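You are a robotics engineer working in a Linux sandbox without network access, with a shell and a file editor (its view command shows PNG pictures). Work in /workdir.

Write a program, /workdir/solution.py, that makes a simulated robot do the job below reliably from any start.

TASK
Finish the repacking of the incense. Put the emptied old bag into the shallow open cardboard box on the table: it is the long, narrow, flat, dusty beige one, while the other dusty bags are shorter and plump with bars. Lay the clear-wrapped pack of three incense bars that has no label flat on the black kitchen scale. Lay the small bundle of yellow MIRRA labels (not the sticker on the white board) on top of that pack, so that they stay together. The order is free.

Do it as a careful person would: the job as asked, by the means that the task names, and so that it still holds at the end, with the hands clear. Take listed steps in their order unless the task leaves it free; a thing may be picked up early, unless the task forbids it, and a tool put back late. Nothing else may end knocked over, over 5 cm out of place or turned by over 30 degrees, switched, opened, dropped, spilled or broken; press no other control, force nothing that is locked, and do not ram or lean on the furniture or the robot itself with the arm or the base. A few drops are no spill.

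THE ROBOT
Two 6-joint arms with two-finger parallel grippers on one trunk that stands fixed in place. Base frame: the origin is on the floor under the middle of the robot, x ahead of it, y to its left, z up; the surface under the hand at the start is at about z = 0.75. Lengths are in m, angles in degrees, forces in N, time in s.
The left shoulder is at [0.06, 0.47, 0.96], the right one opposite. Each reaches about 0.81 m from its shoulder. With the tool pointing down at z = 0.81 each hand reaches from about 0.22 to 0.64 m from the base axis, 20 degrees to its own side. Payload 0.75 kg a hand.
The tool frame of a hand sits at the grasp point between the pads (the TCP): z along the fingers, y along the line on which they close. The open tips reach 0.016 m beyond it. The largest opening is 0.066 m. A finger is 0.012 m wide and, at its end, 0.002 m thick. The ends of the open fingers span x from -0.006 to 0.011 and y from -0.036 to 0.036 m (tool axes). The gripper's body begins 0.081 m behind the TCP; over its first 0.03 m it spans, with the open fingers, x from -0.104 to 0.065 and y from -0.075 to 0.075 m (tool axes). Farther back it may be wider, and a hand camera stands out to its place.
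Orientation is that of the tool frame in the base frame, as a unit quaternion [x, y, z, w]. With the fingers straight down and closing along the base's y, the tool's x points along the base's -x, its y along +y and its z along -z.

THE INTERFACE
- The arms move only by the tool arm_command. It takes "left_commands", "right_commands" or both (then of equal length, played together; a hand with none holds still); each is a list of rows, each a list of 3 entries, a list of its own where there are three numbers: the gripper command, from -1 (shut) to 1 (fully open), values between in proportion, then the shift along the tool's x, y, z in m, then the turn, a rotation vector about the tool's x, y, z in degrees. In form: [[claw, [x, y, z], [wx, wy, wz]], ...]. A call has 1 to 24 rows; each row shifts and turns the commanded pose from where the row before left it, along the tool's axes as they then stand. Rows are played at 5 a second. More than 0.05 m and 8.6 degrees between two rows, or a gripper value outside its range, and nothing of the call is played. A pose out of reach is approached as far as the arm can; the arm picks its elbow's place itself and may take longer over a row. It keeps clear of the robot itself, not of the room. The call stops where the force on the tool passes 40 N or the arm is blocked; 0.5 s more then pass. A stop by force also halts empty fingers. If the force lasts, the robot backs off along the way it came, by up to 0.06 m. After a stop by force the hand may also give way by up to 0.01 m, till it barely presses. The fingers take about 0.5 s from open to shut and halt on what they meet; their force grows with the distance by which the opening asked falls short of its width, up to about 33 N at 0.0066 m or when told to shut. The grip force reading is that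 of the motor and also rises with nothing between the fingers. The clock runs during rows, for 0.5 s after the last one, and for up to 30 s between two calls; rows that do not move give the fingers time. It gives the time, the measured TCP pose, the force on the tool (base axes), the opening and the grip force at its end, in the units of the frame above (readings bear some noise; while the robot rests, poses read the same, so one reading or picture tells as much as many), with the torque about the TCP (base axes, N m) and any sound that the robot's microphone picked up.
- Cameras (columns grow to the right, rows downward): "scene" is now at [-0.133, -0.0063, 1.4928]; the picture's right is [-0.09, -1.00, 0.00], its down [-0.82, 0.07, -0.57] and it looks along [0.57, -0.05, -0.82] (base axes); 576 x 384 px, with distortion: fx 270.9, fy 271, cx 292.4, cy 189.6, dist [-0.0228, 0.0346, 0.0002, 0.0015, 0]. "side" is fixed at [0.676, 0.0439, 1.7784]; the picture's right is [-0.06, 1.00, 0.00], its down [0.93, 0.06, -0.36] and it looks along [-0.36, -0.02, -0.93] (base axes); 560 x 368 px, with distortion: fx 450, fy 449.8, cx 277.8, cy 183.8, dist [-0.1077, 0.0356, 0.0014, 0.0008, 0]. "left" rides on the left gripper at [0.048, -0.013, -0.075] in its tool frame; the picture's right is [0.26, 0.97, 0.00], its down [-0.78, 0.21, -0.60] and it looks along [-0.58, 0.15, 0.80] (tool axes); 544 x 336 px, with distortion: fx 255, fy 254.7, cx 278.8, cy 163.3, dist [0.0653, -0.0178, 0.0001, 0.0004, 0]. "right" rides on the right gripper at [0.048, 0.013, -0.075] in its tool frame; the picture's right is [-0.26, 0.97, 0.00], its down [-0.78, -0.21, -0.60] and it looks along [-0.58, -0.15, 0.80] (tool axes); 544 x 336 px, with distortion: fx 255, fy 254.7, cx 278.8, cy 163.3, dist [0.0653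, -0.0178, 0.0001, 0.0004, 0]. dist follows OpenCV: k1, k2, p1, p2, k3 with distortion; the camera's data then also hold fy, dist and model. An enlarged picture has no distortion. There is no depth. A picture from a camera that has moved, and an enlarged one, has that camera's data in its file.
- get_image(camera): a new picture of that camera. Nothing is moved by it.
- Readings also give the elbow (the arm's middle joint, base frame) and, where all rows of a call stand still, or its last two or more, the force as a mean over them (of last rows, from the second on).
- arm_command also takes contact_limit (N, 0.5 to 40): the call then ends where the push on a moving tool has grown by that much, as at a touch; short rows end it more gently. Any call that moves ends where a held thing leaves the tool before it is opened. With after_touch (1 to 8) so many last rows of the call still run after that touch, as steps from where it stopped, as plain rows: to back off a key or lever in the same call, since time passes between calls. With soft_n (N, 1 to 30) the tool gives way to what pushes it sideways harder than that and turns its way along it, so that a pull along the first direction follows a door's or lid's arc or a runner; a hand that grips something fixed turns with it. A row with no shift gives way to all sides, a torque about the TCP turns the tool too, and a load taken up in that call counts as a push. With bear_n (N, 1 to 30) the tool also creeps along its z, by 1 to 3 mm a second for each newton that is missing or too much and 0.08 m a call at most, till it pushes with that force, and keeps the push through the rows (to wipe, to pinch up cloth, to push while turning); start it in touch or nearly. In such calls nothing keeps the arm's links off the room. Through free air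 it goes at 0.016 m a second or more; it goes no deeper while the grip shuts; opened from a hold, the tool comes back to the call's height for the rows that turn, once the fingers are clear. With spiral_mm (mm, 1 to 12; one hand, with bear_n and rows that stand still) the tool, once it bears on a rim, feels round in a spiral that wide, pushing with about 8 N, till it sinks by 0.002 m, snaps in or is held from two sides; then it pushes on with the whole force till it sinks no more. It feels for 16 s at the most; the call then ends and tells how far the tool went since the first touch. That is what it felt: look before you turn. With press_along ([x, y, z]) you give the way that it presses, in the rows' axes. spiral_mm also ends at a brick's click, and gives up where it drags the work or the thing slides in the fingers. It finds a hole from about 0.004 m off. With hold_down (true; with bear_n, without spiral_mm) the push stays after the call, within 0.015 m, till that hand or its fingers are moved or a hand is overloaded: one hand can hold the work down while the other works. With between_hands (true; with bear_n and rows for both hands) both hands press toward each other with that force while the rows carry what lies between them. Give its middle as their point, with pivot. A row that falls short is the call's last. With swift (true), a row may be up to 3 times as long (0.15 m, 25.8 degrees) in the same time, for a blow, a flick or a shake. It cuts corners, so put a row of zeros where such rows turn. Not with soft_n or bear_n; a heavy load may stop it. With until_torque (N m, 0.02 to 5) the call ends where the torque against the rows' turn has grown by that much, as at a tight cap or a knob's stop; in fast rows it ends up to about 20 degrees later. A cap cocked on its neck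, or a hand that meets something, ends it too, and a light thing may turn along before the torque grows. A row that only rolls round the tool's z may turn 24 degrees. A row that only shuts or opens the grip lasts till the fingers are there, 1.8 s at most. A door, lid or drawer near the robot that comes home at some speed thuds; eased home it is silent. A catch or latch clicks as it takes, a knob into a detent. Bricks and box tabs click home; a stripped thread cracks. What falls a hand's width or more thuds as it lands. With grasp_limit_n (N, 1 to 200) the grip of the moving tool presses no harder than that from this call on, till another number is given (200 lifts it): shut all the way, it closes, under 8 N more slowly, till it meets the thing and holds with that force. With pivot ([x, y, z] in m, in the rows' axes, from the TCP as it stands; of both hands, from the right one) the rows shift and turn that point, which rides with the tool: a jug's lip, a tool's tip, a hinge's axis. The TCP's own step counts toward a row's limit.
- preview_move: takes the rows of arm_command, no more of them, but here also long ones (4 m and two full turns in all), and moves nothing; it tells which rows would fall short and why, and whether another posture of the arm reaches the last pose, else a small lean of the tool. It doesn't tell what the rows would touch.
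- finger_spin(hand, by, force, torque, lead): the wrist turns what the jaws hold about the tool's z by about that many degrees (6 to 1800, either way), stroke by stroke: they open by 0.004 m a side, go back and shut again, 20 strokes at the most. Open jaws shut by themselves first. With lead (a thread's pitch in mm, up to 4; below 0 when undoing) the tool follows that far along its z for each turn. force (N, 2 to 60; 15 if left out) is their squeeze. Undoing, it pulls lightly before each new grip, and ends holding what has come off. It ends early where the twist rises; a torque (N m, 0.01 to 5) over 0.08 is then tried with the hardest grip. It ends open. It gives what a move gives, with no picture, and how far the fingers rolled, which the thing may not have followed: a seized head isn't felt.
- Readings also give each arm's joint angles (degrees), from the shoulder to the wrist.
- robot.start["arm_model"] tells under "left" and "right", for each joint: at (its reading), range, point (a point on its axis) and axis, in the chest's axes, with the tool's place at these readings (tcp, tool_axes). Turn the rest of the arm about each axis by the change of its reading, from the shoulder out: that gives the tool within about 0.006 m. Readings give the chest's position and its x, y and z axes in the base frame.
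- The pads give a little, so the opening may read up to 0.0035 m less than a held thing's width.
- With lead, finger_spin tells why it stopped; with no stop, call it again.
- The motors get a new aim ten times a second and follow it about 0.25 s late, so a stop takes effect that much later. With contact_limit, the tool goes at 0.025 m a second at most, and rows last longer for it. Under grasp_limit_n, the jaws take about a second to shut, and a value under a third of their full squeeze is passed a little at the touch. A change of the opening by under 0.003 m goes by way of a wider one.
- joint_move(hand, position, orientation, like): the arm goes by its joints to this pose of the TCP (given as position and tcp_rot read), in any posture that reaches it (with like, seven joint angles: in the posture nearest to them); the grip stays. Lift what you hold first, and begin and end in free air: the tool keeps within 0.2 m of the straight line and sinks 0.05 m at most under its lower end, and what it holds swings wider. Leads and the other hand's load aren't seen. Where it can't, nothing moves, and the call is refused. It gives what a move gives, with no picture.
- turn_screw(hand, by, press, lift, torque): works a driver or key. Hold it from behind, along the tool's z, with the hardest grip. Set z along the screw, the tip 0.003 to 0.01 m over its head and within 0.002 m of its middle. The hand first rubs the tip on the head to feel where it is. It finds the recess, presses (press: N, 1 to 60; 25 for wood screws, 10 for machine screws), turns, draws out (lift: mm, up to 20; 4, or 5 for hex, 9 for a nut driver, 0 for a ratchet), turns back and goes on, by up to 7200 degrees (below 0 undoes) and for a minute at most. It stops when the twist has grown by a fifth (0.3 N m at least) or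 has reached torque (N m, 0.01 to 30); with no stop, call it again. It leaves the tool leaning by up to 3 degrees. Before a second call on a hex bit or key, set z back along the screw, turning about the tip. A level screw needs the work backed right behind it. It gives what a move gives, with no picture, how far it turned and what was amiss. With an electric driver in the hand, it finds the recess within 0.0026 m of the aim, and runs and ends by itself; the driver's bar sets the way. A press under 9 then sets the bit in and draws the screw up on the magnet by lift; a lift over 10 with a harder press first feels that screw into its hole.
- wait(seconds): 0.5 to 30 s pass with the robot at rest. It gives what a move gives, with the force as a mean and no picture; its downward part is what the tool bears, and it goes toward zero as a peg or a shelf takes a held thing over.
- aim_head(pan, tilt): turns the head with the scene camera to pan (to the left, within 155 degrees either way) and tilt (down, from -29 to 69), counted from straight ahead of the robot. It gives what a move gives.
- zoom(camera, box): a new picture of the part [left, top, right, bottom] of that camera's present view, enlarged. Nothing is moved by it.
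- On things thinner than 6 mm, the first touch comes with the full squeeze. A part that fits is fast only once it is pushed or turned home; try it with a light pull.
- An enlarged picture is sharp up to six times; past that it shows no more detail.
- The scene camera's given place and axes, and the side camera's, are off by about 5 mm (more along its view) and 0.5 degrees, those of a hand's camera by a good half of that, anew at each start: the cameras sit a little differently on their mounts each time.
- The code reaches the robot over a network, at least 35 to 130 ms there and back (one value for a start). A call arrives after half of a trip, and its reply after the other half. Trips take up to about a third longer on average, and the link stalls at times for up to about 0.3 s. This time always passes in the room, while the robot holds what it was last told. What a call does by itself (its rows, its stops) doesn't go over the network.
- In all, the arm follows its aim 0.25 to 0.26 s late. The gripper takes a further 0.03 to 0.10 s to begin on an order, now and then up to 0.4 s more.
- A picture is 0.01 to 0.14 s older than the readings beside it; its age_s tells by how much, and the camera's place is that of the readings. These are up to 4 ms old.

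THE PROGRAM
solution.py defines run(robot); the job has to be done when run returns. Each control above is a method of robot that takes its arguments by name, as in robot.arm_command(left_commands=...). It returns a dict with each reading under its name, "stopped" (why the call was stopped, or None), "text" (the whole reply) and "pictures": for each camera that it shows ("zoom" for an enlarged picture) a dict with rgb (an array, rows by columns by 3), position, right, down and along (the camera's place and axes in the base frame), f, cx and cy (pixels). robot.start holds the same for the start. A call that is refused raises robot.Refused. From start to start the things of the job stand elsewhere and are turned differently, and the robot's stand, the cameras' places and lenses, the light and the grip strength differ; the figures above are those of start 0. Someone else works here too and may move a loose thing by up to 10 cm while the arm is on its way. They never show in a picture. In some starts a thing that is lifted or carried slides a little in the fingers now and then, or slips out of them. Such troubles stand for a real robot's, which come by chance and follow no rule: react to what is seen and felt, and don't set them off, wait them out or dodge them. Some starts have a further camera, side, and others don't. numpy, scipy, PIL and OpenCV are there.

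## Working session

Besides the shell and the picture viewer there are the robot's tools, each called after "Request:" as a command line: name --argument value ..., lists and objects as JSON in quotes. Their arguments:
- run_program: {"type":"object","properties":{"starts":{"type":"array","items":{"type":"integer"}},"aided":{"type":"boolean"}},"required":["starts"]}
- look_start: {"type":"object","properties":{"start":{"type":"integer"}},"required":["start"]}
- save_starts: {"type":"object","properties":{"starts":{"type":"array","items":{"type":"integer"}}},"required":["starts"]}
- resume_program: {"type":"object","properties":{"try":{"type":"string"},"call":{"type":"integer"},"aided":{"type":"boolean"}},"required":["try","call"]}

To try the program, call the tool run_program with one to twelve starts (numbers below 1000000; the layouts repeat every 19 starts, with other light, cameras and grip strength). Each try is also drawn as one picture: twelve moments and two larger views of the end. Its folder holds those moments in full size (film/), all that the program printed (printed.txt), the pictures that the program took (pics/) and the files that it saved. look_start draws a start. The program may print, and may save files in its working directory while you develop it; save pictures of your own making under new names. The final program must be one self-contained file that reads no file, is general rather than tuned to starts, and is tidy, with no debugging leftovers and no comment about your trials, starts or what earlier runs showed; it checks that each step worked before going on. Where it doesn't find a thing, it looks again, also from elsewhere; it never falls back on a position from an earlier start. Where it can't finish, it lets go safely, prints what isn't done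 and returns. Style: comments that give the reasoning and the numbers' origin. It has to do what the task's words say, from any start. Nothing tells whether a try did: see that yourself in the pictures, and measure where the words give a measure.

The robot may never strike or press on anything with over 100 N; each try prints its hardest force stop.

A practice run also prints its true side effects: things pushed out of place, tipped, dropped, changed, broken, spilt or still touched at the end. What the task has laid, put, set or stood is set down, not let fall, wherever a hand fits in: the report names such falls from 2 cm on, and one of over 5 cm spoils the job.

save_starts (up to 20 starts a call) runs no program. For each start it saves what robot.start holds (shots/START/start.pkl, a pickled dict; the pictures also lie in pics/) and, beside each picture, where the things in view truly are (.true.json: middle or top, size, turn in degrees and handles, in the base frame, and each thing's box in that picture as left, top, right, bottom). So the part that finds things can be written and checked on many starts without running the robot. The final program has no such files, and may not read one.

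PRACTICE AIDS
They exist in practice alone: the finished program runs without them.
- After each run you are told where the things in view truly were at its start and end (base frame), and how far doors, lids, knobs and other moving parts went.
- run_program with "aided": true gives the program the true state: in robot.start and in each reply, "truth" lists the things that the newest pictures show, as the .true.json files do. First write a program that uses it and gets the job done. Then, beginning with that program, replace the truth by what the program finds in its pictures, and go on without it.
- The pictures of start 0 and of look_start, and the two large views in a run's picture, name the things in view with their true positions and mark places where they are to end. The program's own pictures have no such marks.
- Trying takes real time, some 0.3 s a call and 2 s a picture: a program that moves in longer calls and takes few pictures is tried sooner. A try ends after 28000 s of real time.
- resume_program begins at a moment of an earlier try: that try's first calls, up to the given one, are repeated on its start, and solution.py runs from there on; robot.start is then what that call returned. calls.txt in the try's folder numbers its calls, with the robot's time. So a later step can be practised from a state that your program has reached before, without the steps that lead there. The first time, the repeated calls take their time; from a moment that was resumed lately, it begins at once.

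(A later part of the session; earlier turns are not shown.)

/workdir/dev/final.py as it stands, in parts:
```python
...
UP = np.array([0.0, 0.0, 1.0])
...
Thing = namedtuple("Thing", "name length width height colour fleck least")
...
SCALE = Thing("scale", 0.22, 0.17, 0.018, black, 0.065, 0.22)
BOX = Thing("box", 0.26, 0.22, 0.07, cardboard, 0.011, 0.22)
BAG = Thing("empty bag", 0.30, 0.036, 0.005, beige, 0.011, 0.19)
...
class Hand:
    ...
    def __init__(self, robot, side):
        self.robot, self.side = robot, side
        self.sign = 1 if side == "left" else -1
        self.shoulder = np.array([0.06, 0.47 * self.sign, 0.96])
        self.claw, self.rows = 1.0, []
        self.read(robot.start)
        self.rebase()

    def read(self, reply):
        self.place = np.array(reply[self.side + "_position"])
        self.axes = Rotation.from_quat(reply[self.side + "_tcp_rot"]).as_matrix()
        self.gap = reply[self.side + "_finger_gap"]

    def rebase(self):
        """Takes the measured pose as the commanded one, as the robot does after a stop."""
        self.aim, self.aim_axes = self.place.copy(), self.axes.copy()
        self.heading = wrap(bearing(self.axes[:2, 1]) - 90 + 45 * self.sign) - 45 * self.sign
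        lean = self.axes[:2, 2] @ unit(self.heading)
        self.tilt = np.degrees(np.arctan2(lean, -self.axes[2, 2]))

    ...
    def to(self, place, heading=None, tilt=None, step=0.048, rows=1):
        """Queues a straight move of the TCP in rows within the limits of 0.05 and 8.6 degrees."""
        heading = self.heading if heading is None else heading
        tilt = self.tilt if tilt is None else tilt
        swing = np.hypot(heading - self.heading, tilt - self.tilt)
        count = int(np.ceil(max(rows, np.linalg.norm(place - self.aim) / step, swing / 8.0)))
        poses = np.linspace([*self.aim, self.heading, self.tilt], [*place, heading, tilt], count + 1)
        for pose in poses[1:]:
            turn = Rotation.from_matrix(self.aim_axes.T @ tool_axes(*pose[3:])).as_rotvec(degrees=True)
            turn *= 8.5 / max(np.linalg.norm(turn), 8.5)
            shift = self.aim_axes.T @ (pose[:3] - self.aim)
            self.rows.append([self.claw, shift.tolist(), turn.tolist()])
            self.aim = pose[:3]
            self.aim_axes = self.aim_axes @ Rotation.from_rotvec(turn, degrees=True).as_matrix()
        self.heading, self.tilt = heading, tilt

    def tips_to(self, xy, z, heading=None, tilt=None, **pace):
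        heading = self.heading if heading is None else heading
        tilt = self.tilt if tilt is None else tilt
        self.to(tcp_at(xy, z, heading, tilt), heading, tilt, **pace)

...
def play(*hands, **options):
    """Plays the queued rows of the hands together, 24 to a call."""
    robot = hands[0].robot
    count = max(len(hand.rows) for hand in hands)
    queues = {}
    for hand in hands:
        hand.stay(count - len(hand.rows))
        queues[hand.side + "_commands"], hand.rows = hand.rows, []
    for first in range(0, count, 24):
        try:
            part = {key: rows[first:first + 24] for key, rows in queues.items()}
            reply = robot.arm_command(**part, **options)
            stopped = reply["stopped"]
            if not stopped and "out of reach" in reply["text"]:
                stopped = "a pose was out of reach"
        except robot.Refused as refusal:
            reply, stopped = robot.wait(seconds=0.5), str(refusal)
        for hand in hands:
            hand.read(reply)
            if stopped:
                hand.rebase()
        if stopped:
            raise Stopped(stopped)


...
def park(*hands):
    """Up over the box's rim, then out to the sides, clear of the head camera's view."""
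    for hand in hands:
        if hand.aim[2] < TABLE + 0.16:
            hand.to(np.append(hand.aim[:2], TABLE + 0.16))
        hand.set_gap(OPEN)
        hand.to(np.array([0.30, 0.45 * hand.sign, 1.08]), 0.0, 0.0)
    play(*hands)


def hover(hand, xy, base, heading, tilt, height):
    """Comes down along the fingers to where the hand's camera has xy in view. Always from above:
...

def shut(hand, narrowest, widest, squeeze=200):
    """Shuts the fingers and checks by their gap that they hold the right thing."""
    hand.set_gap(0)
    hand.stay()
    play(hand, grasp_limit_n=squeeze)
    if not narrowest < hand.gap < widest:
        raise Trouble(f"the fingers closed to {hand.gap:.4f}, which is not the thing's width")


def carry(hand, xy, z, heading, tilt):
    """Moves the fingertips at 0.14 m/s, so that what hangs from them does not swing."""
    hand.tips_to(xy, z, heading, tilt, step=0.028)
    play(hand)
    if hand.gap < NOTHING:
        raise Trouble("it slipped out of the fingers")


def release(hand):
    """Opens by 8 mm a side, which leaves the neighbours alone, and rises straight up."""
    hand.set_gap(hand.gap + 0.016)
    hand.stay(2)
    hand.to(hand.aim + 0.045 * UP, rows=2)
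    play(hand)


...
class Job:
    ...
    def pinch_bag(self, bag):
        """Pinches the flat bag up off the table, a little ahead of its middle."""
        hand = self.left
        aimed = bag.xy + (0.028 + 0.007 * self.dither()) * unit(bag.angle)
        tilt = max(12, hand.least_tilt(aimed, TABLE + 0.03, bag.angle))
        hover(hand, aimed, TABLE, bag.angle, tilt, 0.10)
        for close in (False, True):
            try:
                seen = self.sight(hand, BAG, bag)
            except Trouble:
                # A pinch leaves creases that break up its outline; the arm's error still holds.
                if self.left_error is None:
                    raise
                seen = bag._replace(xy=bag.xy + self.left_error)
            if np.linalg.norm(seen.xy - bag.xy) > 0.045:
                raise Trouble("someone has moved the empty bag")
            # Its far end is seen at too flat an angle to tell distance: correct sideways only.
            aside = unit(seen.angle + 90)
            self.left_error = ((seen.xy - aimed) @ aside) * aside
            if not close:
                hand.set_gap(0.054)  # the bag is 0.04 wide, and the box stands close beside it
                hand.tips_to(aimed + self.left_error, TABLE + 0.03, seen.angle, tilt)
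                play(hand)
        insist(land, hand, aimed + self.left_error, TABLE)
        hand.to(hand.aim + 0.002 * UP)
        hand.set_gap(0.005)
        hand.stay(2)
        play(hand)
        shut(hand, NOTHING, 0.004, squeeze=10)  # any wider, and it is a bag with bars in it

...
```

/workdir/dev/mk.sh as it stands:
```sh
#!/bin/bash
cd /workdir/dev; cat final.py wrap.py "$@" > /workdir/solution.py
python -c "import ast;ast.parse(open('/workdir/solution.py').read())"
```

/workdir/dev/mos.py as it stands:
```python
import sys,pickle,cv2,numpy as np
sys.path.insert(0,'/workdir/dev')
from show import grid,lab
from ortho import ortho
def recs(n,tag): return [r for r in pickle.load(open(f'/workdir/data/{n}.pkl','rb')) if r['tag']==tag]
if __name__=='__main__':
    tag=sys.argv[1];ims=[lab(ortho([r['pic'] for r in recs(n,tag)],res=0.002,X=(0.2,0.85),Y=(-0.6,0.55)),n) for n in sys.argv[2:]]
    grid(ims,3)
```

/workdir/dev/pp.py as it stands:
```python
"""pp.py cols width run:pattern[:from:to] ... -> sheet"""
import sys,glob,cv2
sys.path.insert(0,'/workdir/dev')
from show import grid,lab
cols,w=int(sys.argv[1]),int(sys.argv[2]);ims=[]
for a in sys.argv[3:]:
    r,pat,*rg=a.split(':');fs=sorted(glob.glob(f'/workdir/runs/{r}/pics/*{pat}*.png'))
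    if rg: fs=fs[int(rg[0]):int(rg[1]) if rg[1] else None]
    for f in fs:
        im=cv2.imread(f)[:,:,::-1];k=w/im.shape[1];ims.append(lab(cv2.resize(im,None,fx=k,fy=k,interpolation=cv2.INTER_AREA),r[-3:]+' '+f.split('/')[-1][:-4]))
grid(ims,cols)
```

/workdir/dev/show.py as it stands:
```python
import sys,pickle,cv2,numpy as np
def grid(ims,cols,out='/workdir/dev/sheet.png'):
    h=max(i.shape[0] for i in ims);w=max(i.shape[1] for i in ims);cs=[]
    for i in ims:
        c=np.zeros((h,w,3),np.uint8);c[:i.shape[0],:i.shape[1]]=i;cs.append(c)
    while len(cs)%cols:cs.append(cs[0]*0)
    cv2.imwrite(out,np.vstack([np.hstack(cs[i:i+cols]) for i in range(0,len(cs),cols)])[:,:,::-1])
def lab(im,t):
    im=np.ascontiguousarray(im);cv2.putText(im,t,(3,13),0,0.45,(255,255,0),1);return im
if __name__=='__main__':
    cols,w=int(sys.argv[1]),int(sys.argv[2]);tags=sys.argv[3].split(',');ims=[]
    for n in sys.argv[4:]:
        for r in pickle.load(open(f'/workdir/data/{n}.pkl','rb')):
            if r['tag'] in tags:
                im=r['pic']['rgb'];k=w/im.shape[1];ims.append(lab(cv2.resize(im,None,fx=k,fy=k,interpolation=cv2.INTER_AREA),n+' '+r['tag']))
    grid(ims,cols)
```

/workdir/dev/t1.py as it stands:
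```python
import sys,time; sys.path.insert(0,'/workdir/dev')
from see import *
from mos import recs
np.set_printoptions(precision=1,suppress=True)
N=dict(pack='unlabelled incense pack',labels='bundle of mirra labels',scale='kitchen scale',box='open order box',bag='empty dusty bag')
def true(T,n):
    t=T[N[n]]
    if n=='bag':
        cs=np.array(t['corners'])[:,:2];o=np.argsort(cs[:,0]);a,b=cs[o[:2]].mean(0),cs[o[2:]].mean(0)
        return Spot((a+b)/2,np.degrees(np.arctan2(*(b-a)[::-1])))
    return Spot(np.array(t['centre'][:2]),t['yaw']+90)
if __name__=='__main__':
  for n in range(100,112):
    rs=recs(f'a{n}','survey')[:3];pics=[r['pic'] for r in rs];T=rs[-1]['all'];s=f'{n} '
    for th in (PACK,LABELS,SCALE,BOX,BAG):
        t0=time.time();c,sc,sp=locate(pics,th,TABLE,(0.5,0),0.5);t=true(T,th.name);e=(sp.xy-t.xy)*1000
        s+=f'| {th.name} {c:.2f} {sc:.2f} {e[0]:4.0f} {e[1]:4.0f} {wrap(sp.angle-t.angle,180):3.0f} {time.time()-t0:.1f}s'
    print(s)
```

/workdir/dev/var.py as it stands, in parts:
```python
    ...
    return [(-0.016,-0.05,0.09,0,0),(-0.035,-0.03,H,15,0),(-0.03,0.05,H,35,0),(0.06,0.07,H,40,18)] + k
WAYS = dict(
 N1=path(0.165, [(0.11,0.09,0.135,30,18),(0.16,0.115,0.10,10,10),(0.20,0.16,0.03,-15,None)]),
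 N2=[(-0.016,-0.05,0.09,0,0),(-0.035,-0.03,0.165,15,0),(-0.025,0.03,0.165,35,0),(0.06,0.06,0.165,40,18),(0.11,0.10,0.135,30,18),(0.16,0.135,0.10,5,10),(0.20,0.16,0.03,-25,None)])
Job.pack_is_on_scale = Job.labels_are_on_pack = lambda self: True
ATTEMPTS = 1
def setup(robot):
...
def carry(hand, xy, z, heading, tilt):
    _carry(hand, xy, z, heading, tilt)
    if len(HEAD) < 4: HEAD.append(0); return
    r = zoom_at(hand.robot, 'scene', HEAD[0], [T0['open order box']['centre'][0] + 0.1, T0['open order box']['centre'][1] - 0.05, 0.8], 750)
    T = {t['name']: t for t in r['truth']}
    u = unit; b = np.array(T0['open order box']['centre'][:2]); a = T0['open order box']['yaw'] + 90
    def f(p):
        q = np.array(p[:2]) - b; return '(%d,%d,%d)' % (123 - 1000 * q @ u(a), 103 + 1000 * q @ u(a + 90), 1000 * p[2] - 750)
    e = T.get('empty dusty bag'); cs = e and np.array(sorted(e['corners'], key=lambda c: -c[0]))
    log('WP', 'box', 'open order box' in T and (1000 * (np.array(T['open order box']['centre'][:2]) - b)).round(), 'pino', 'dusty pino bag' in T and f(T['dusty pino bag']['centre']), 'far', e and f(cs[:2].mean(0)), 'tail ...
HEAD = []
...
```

```bash
cd /workdir/dev; for n in 110 111; do sed -n 5,24p ../runs/038_start$n/log.txt | cut -c1-135; echo; done; tail -12 ../runs/038_start107/log.txt | cut -c1-135; python pp.py 3 500 038_start107:zoom:7:10 038_start126:zoom:7:10
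```

```text
   see empty bag n=3 [0.5572 0.1066] 6 0.750 0.35
l t=7.5 p=[0.5436 0.1066 0.8737] err=[-5.2  0.9  4.8] h=6 a=21 F=[-18.6, 15.2, 1.0] gap=0.0659 
   sight empty bag [0.5391 0.1202] 8 0.750 0.34 0.34 0.33
l t=8.9 p=[0.5761 0.1265 0.8031] err=[-3.2  0.7  4.2] h=8 a=21 F=[-19.8, 15.0, 5.0] gap=0.0539 
   sight empty bag [0.5411 0.1205] 9 0.750 0.35 0.34 0.34
l t=10.6 p=[0.5806 0.1241 0.7666] err=[-1.5 -1.8  6.7] h=8 a=21 F=[-20.7, 14.5, 10.2] gap=0.054 
l t=11.6 p=[0.5812 0.1232 0.7666] err=[-0.9 -2.7 11.7] h=8 a=21 F=[-23.7, 16.3, 12.5] gap=0.0536 
l t=12.4 p=[0.5825 0.1217 0.7664] err=[ 0.4 -4.2 16.5] h=8 a=21 F=[-25.2, 18.9, 14.8] gap=0.0529 
   borne at -2.5
l t=14.5 p=[0.5802 0.1242 0.7665] err=[-1.9 -1.7 -2.9] h=8 a=21 F=[12.8, -11.7, 1.1] gap=0.0055 
l t=16.1 p=[0.5803 0.1241 0.7664] err=[-1.8 -1.8 -3. ] h=8 a=21 F=[14.2, -12.5, 1.8] gap=0.0016 
l t=17.5 p=[0.5844 0.1249 0.8233] err=[ -4.6   6.8 -35.8] h=8 a=24 F=[-6.7, 7.3, -16.9] gap=0.0016 
l t=18.8 p=[0.5899 0.1295 0.8388] err=[-18.5  -8.7 -95.4] h=-7 a=26 F=[-3.0, 5.1, -1.2] gap=0.0016 stopped in row 3 (left hand): the fo
l t=19.8 p=[0.5882 0.1267 0.8391] err=[-20.2 -11.5 -95.1] h=-7 a=26 F=[7.3, -8.0, 0.4] gap=0.0016 stopped in row 3 (left hand): the for
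PRINT Trouble in putting the empty bag into the box: stopped in row 3 (left hand): the force on the tool passed its limit at 40 N (the 
l t=20.8 p=[0.5875 0.127  0.8377] err=[-0.7  0.3 10.6] h=2 a=21 F=[-12.6, 9.9, -1.6] gap=0.0016 stopped in row 1 (left hand): the force
l t=22.5 p=[0.584  0.1285 0.8622] err=[ -3.5   1.5 -20.5] h=2 a=21 F=[-1.0, -0.2, -8.3] gap=0.0175 
PRINT Trouble in drawing the arms back: stopped in row 1 (left hand): the force on the tool passed its limit at 40 N (the readings are 
   see box n=3 [0.464 0.268] -2 0.750 0.70
   stretch 0.008

   see empty bag n=3 [0.5403 0.0565] 6 0.750 0.34
l t=7.6 p=[0.5094 0.053  0.8729] err=[-3.6 -0.7  3.5] h=6 a=30 F=[-14.1, 15.7, 0.2] gap=0.0658 
   sight empty bag [0.5741 0.0612] 6 0.750 0.30 0.31 0.28
l t=9.0 p=[0.5598 0.0598 0.8027] err=[-2.4 -0.2  3.3] h=6 a=30 F=[-18.3, 18.1, 4.4] gap=0.0541 
   sight empty bag [0.5722 0.0608] 6 0.750 0.32 0.34 0.28
l t=10.8 p=[0.5637 0.0561 0.7713] err=[-1.  -3.8 10.9] h=6 a=30 F=[-20.2, 17.8, 11.9] gap=0.0543 
l t=11.7 p=[0.5647 0.0549 0.7717] err=[-0.  -5.  16.3] h=6 a=30 F=[-20.7, 19.0, 14.2] gap=0.0545 
   borne at 2.3
l t=13.7 p=[0.564  0.0579 0.7713] err=[-0.7 -2.  -3.4] h=6 a=30 F=[17.6, -20.1, 1.5] gap=0.0053 
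l t=15.2 p=[0.5639 0.058  0.7714] err=[-0.8 -1.9 -3.3] h=6 a=30 F=[3.6, 1.3, 0.9] gap=0.0017 
l t=16.5 p=[0.5638 0.058  0.7714] err=[-26.5  -5.  -87.9] h=6 a=41 F=[0.3, 1.4, -0.1] gap=0.0017 stopped in row 4 (left hand): the forc
l t=17.6 p=[0.5636 0.058  0.7715] err=[-26.7  -5.  -87.8] h=6 a=41 F=[1.9, -2.4, 1.0] gap=0.0017 stopped in row 3 (left hand): the forc
PRINT Trouble in putting the empty bag into the box: stopped in row 3 (left hand): the force on the tool passed its limit at 46 N (the 
l t=18.4 p=[0.5641 0.058  0.7717] err=[0.5 0.  5.2] h=6 a=30 F=[-21.2, 22.3, 4.3] gap=0.0017 
l t=19.3 p=[0.5645 0.058  0.7714] err=[0.9 0.  9.9] h=6 a=30 F=[-16.6, 17.1, 7.3] gap=0.0017 
l t=20.2 p=[0.565  0.058  0.7714] err=[ 1.4  0.  14.9] h=6 a=30 F=[-24.2, 24.0, 13.3] gap=0.0017 
   borne at 2.0
l t=23.3 p=[0.5617 0.0601 0.7714] err=[ -1.9   2.1 -46. ] h=6 a=30 F=[13.7, -8.4, -26.1] gap=0.0178 
l t=24.5 p=[0.5569 0.0632 0.7787] err=[ 256.9 -386.8 -301.3] h=0 a=0 F=[11.4, -12.7, 1.3] gap=0.0506 stopped in row 3 (left hand): the 
r t=24.5 p=[ 0.3006 -0.4509  1.0778] err=[ 0.6 -0.9 -2.2] h=0 a=0 F=[-0.8, 0.3, 0.1] gap=0.0659 stopped in row 3 (left hand): the force

WP box [-2.  2.] pino (58,98,51) far (100,115,30) tail (246,147,35)
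l t=25.7 p=[0.3871 0.4261 0.8991] err=[-4.3 -1.3 -8.8] h=32 a=12 F=[-0.1, -1.5, -8.6] gap=0.0299 
   see box n=3 None 0.19
r t=29.7 p=[ 0.2959 -0.2563  1.0428] err=[-4.1 -6.3  2.8] h=0 a=0 F=[-9.1, -8.5, -5.9] gap=0.066 
r t=31.5 p=[ 0.2989 -0.0015  1.0455] err=[-1.1 -1.5  5.5] h=0 a=0 F=[-12.6, -25.1, -11.8] gap=0.066 
   see box n=1 None 0.04
   see box n=1 None 0.02
l t=36.4 p=[0.2976 0.2553 1.0409] err=[-2.4  5.3  0.9] h=0 a=0 F=[-8.4, 7.4, -4.6] gap=0.0655 
l t=38.2 p=[0.3016 0.0006 1.0402] err=[1.6 0.6 0.2] h=0 a=0 F=[-11.6, 22.0, -9.1] gap=0.0655 
   see box n=1 None 0.08
   see box n=1 None 0.10
PRINT Not done: putting the empty bag into the box.
```

View /workdir/dev/sheet.png

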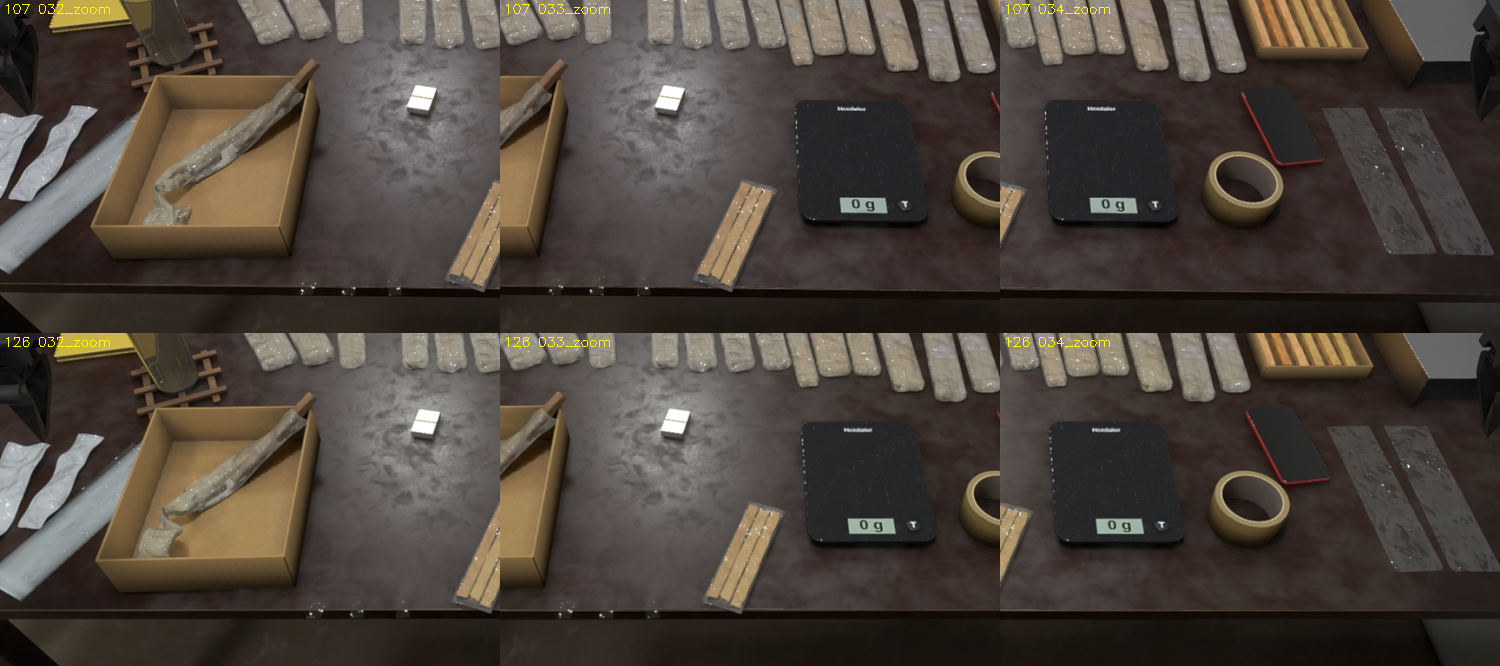

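```bash
cd /workdir/dev; python - <<'EOF'
s=open('final.py').read()
s=s.replace('''        hand.to(hand.aim + 0.002 * UP)
''','''        lift_off(hand)
''')
s=s.replace('''def shut(hand, narrowest''','''def lift_off(hand):
    """Raises the fingertips a millimetre off what they rest on. The aim has to climb through
    the joints' friction for that, and then returns to the middle of it."""
    floor = hand.place[2]
    while hand.place[2] < floor + 0.001 and hand.aim[2] < floor + 0.03:
        hand.to(hand.aim + 0.004 * UP)
        play(hand)
    hand.to(np.append(hand.aim[:2], hand.place[2] + 0.006))


def shut(hand, narrowest''')
# slow rows after a stop
s=s.replace('''        self.claw, self.rows = 1.0, []
''','''        self.claw, self.rows = 1.0, []
        self.wary = False  # from a stop till the next parking
''')
s=s.replace('''        count = int(np.ceil(max(rows, np.linalg.norm(place - self.aim) / step, swing / 8.0)))
''','''        step = min(step, 0.012) if self.wary else step
        count = int(np.ceil(max(rows, np.linalg.norm(place - self.aim) / step, swing / 8 * 0.048 / step)))
''')
s=s.replace('''                hand.rebase()
        if stopped:''','''                hand.rebase()
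                hand.wary = True
        if stopped:''')
s=s.replace('''        hand.to(np.array([0.30, 0.45 * hand.sign, 1.08]), 0.0, 0.0)
    play(*hands)
''','''        hand.to(np.array([0.30, 0.45 * hand.sign, 1.08]), 0.0, 0.0)
    play(*hands)
    for hand in hands:
        hand.wary = False
''')
s=s.replace('''def carry(hand, xy, z, heading, tilt):
    """Moves the fingertips at 0.14 m/s, so that what hangs from them does not swing."""
    hand.tips_to(xy, z, heading, tilt, step=0.028)
''','''def carry(hand, xy, z, heading, tilt):
    """Moves the fingertips at 0.1 m/s, so that what hangs from them does not swing."""
    hand.tips_to(xy, z, heading, tilt, step=0.02)
''')
s=s.replace("hand.to(hand.aim + 0.045 * UP, rows=2)\n        for along","hand.to(hand.aim + 0.045 * UP, rows=3)\n        for along")
s=s.replace('''BOX = Thing("box", 0.26, 0.22, 0.07, cardboard, 0.011, 0.22)''','''BOX = Thing("box", 0.26, 0.22, 0.07, cardboard, 0.065, 0.22)''')
open('final.py','w').write(s)
v=open('var.py').read()
a=v.index('WAYS = dict(');b=v.index('Job.pack_is')
v=v[:a]+'''def way(H): return [(-0.016,-0.05,0.09,0,0),(-0.035,-0.03,H,15,0),(-0.028,0.04,H,35,0),(0.06,0.065,H,40,18),(0.11,0.095,0.13,30,18),(0.16,0.125,0.09,10,12),(0.20,0.16,0.03,-20,None)]
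WAYS = dict(O1=way(0.16))
'''+v[b:]
v=v.replace("ATTEMPTS = 1","ATTEMPTS = 2").replace("if len(HEAD) < 4:","if 1:")
open('var.py','w').write(v)
EOF
cat fake.py | head -30; cat t10.py | head -30; ls ../shots | wc -l
```

```text
import sys,pickle,numpy as np,json,glob,os
os.makedirs('/tmp/t',exist_ok=True);os.chdir('/tmp/t')
sys.path.insert(0,'/workdir');sys.path.insert(0,'/workdir/dev')
import solution as S
from scipy.spatial.transform import Rotation as Ro
class Fake:
    def __init__(s,n):
        s.start=pickle.load(open(f'/workdir/shots/{n}/start.pkl','rb'));T={}
        for f in glob.glob(f'/workdir/shots/{n}/pics/*.true.json'):
            for it in json.load(open(f))['things']:T[it['name']]=it
        s.start['truth']=list(T.values());s.r=dict(s.start);s.r['stopped']=None;s.r['pictures']=dict(s.start['pictures'],zoom=s.start['pictures']['scene']);s.t=0
    def arm_command(s,**kw):
        for h in('left','right'):
            rows=kw.get(h+'_commands')
            if not rows:continue
            assert len(rows)<=24
            p=np.array(s.r[h+'_position']);R=Ro.from_quat(s.r[h+'_tcp_rot'])
            for g,d,w in rows:
                assert np.linalg.norm(d)<=0.05 and np.linalg.norm(w)<=8.6,(d,w)
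                p=p+R.apply(d);R=R*Ro.from_rotvec(w,degrees=True)
            s.r[h+'_position']=p;s.r[h+'_tcp_rot']=R.as_quat();s.r[h+'_finger_gap']=(g+1)*0.033 if g>-1 else s.w(s.r[h+'_finger_gap']);n=len(rows)
        s.t+=n*.2+.65;s.r['time']=round(s.t,1);return s.r
    def w(s,g):return 0.048 if g>0.065 else 0.034 if g>0.055 else g
    def aim_head(s,**k):return s.r
    get_image=zoom=aim_head
for n in range(108,120):
    f=Fake(n);S.run(f);print(n,f.t)
os.system('grep -E "^(pick|bag)" log.txt | cut -c1-200; tail -22 log.txt | cut -c1-130')
import sys,pickle; sys.path.insert(0,'/workdir/dev')
import final as F, numpy as np
from mos import recs
from t1 import true
res={}
for n in range(100,112):
    st=pickle.load(open(f'/workdir/shots/{n}/start.pkl','rb'))
    for r in pickle.load(open(f'/workdir/data/a{n}.pkl','rb')):
        if r['tag'] not in('sight pack','sight labels'):continue
        side=r['hand']['side'];p=dict(r['pic'],tones=F.tones(r['pic'])-F.colour_cast(st['pictures'][side]))
        nm=r['tag'].split()[1];t=true(r['all'],nm)
        for th,tn in((F.PACK,'pack'),(F.LABELS,'labels'),(F.BAG,'bag')):
            s,sp=F.fit([p],th,F.Spot(t.xy,r['hand']['heading'],.75),0.06,30)
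            res.setdefault((nm,tn),[]).append(round(float(s),2))
for k,v in res.items():print(k,sorted(v))
47
```

```bash
cd /workdir/dev; wc -l final.py; cat mk.sh; cat var.py; cat wrap.py
```

```text
776 final.py
#!/bin/bash
cd /workdir/dev; cat final.py wrap.py "$@" > /workdir/solution.py
python -c "import ast;ast.parse(open('/workdir/solution.py').read())"

def path(H, k):
    return [(-0.016,-0.05,0.09,0,0),(-0.035,-0.03,H,15,0),(-0.03,0.05,H,35,0),(0.06,0.07,H,40,18)] + k
def way(H): return [(-0.016,-0.05,0.09,0,0),(-0.035,-0.03,H,15,0),(-0.028,0.04,H,35,0),(0.06,0.065,H,40,18),(0.11,0.095,0.13,30,18),(0.16,0.125,0.09,10,12),(0.20,0.16,0.03,-20,None)]
WAYS = dict(O1=way(0.16))
Job.pack_is_on_scale = Job.labels_are_on_pack = lambda self: True
ATTEMPTS = 2
def setup(robot):
    k = int(os.getcwd().split('start')[-1])
    VAR['name'] = list(WAYS)[k % len(WAYS)]; log('variant', VAR)
    BAG_WAY[:] = WAYS[VAR['name']]
    T0.update({t['name']: t for t in robot.start.get('truth', [])})
T0 = {}
_carry = carry
def carry(hand, xy, z, heading, tilt):
    _carry(hand, xy, z, heading, tilt)
    if 1: HEAD.append(0); return
    r = zoom_at(hand.robot, 'scene', HEAD[0], [T0['open order box']['centre'][0] + 0.1, T0['open order box']['centre'][1] - 0.05, 0.8], 750)
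    T = {t['name']: t for t in r['truth']}
    u = unit; b = np.array(T0['open order box']['centre'][:2]); a = T0['open order box']['yaw'] + 90
    def f(p):
        q = np.array(p[:2]) - b; return '(%d,%d,%d)' % (123 - 1000 * q @ u(a), 103 + 1000 * q @ u(a + 90), 1000 * p[2] - 750)
    e = T.get('empty dusty bag'); cs = e and np.array(sorted(e['corners'], key=lambda c: -c[0]))
    log('WP', 'box', 'open order box' in T and (1000 * (np.array(T['open order box']['centre'][:2]) - b)).round(), 'pino', 'dusty pino bag' in T and f(T['dusty pino bag']['centre']), 'far', e and f(cs[:2].mean(0)), 'tail', e and f(cs[2:].mean(0)))
HEAD = []
_ei = Eyes.__init__
def _e(self, robot): _ei(self, robot); HEAD.append(self.head)
Eyes.__init__ = _e

# ---- dev logging
import os, re, pickle
np.set_printoptions(precision=4, suppress=True, linewidth=200)
_log = open('log.txt', 'w')
def log(*a):
    _log.write(' '.join(str(x) for x in a) + '\n'); _log.flush()
_read = Hand.read
def _r(h, r):
    _read(h, r)
    if hasattr(h, 'aim') and np.linalg.norm(h.aim - [0.3, 0.45 * h.sign, 1.08]) > 1e-3 or r.get('stopped'):
        log(f"{h.side[0]} t={r['time']} p={h.place} err={((h.place-getattr(h,'aim',h.place))*1000).round(1)} h={getattr(h,'heading',0):.0f} a={getattr(h,'tilt',0):.0f} F={r[h.side+'_contact_force']} gap={h.gap} {(r.get('stopped') or '')[:110]}")
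Hand.read = _r
_find = find
def find(pictures, thing, *a, **k):
    sp = _find(pictures, thing, *a, **k)
    log(f"   see {thing.name} n={len(pictures)}", sp and f"{sp.xy} {sp.angle:.0f} {sp.base:.3f}", ' '.join(_fits)); _fits.clear()
    return sp
_sight = Job.sight
def _s(self, hand, thing, near):
    sp = None
    try: sp = _sight(self, hand, thing, near); return sp
    finally: log(f"   sight {thing.name}", sp and f"{sp.xy} {sp.angle:.0f} {sp.base:.3f}", ' '.join(_fits)); _fits.clear()
Job.sight = _s
_fit = fit; _fits = []
def fit(*a):
    s, sp = _fit(*a); _fits.append(f"{s:.2f}"); return s, sp
_sb = stretch_in_box
def stretch_in_box(p, b):
    v = _sb(p, b); log('   stretch', round(v, 3)); return v
_fd = feel_down
def feel_down(h, e):
    _fd(h, e); log('   borne at', round((h.place[2] - e) * 1000, 1))
_print = print
def print(*a):
    log('PRINT', *a); _print(*a)
def zoom_at(robot, cam, pic, P, f):
    size = np.array(pic["rgb"].shape[1::-1]); half = size * pic["f"] / f / 2
    m = np.clip(project(pic, P), half, size - half)
    return robot.zoom(camera=cam, box=[int(e) for e in (*(m - half), *(m + half))])
_run = run
def run(robot):
    if 'scene' not in robot.start.get('pictures', {}) or 'left' not in robot.start['pictures']:
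        robot.start['pictures'] = {c: robot.get_image(camera=c)['pictures'][c] for c in ('scene', 'left', 'right')}
    log('cwd', os.getcwd())
    setup(robot)
    _run(robot)
    if 'truth' in robot.start:
        robot.wait(seconds=3)
        T = {t['name']: t for t in robot.start['truth']}
        r = robot.get_image(camera='scene'); T.update({t['name']: t for t in r['truth']})
        cam = 'side' if 'side' in robot.start['pictures'] else 'scene'
        pic = robot.start['pictures']['side'] if cam == 'side' else r['pictures']['scene']
        b = T['open order box']['centre']
        z = zoom_at(robot, cam, pic, [b[0] + 0.06, b[1] - 0.03, 0.8], 900); T.update({t['name']: t for t in z['truth']})
        pickle.dump(dict(T=T, rgb=z['pictures']['zoom']['rgb'], V=VAR.get('name')), open('end.pkl', 'wb'))
VAR = {}
def setup(robot): pass
```

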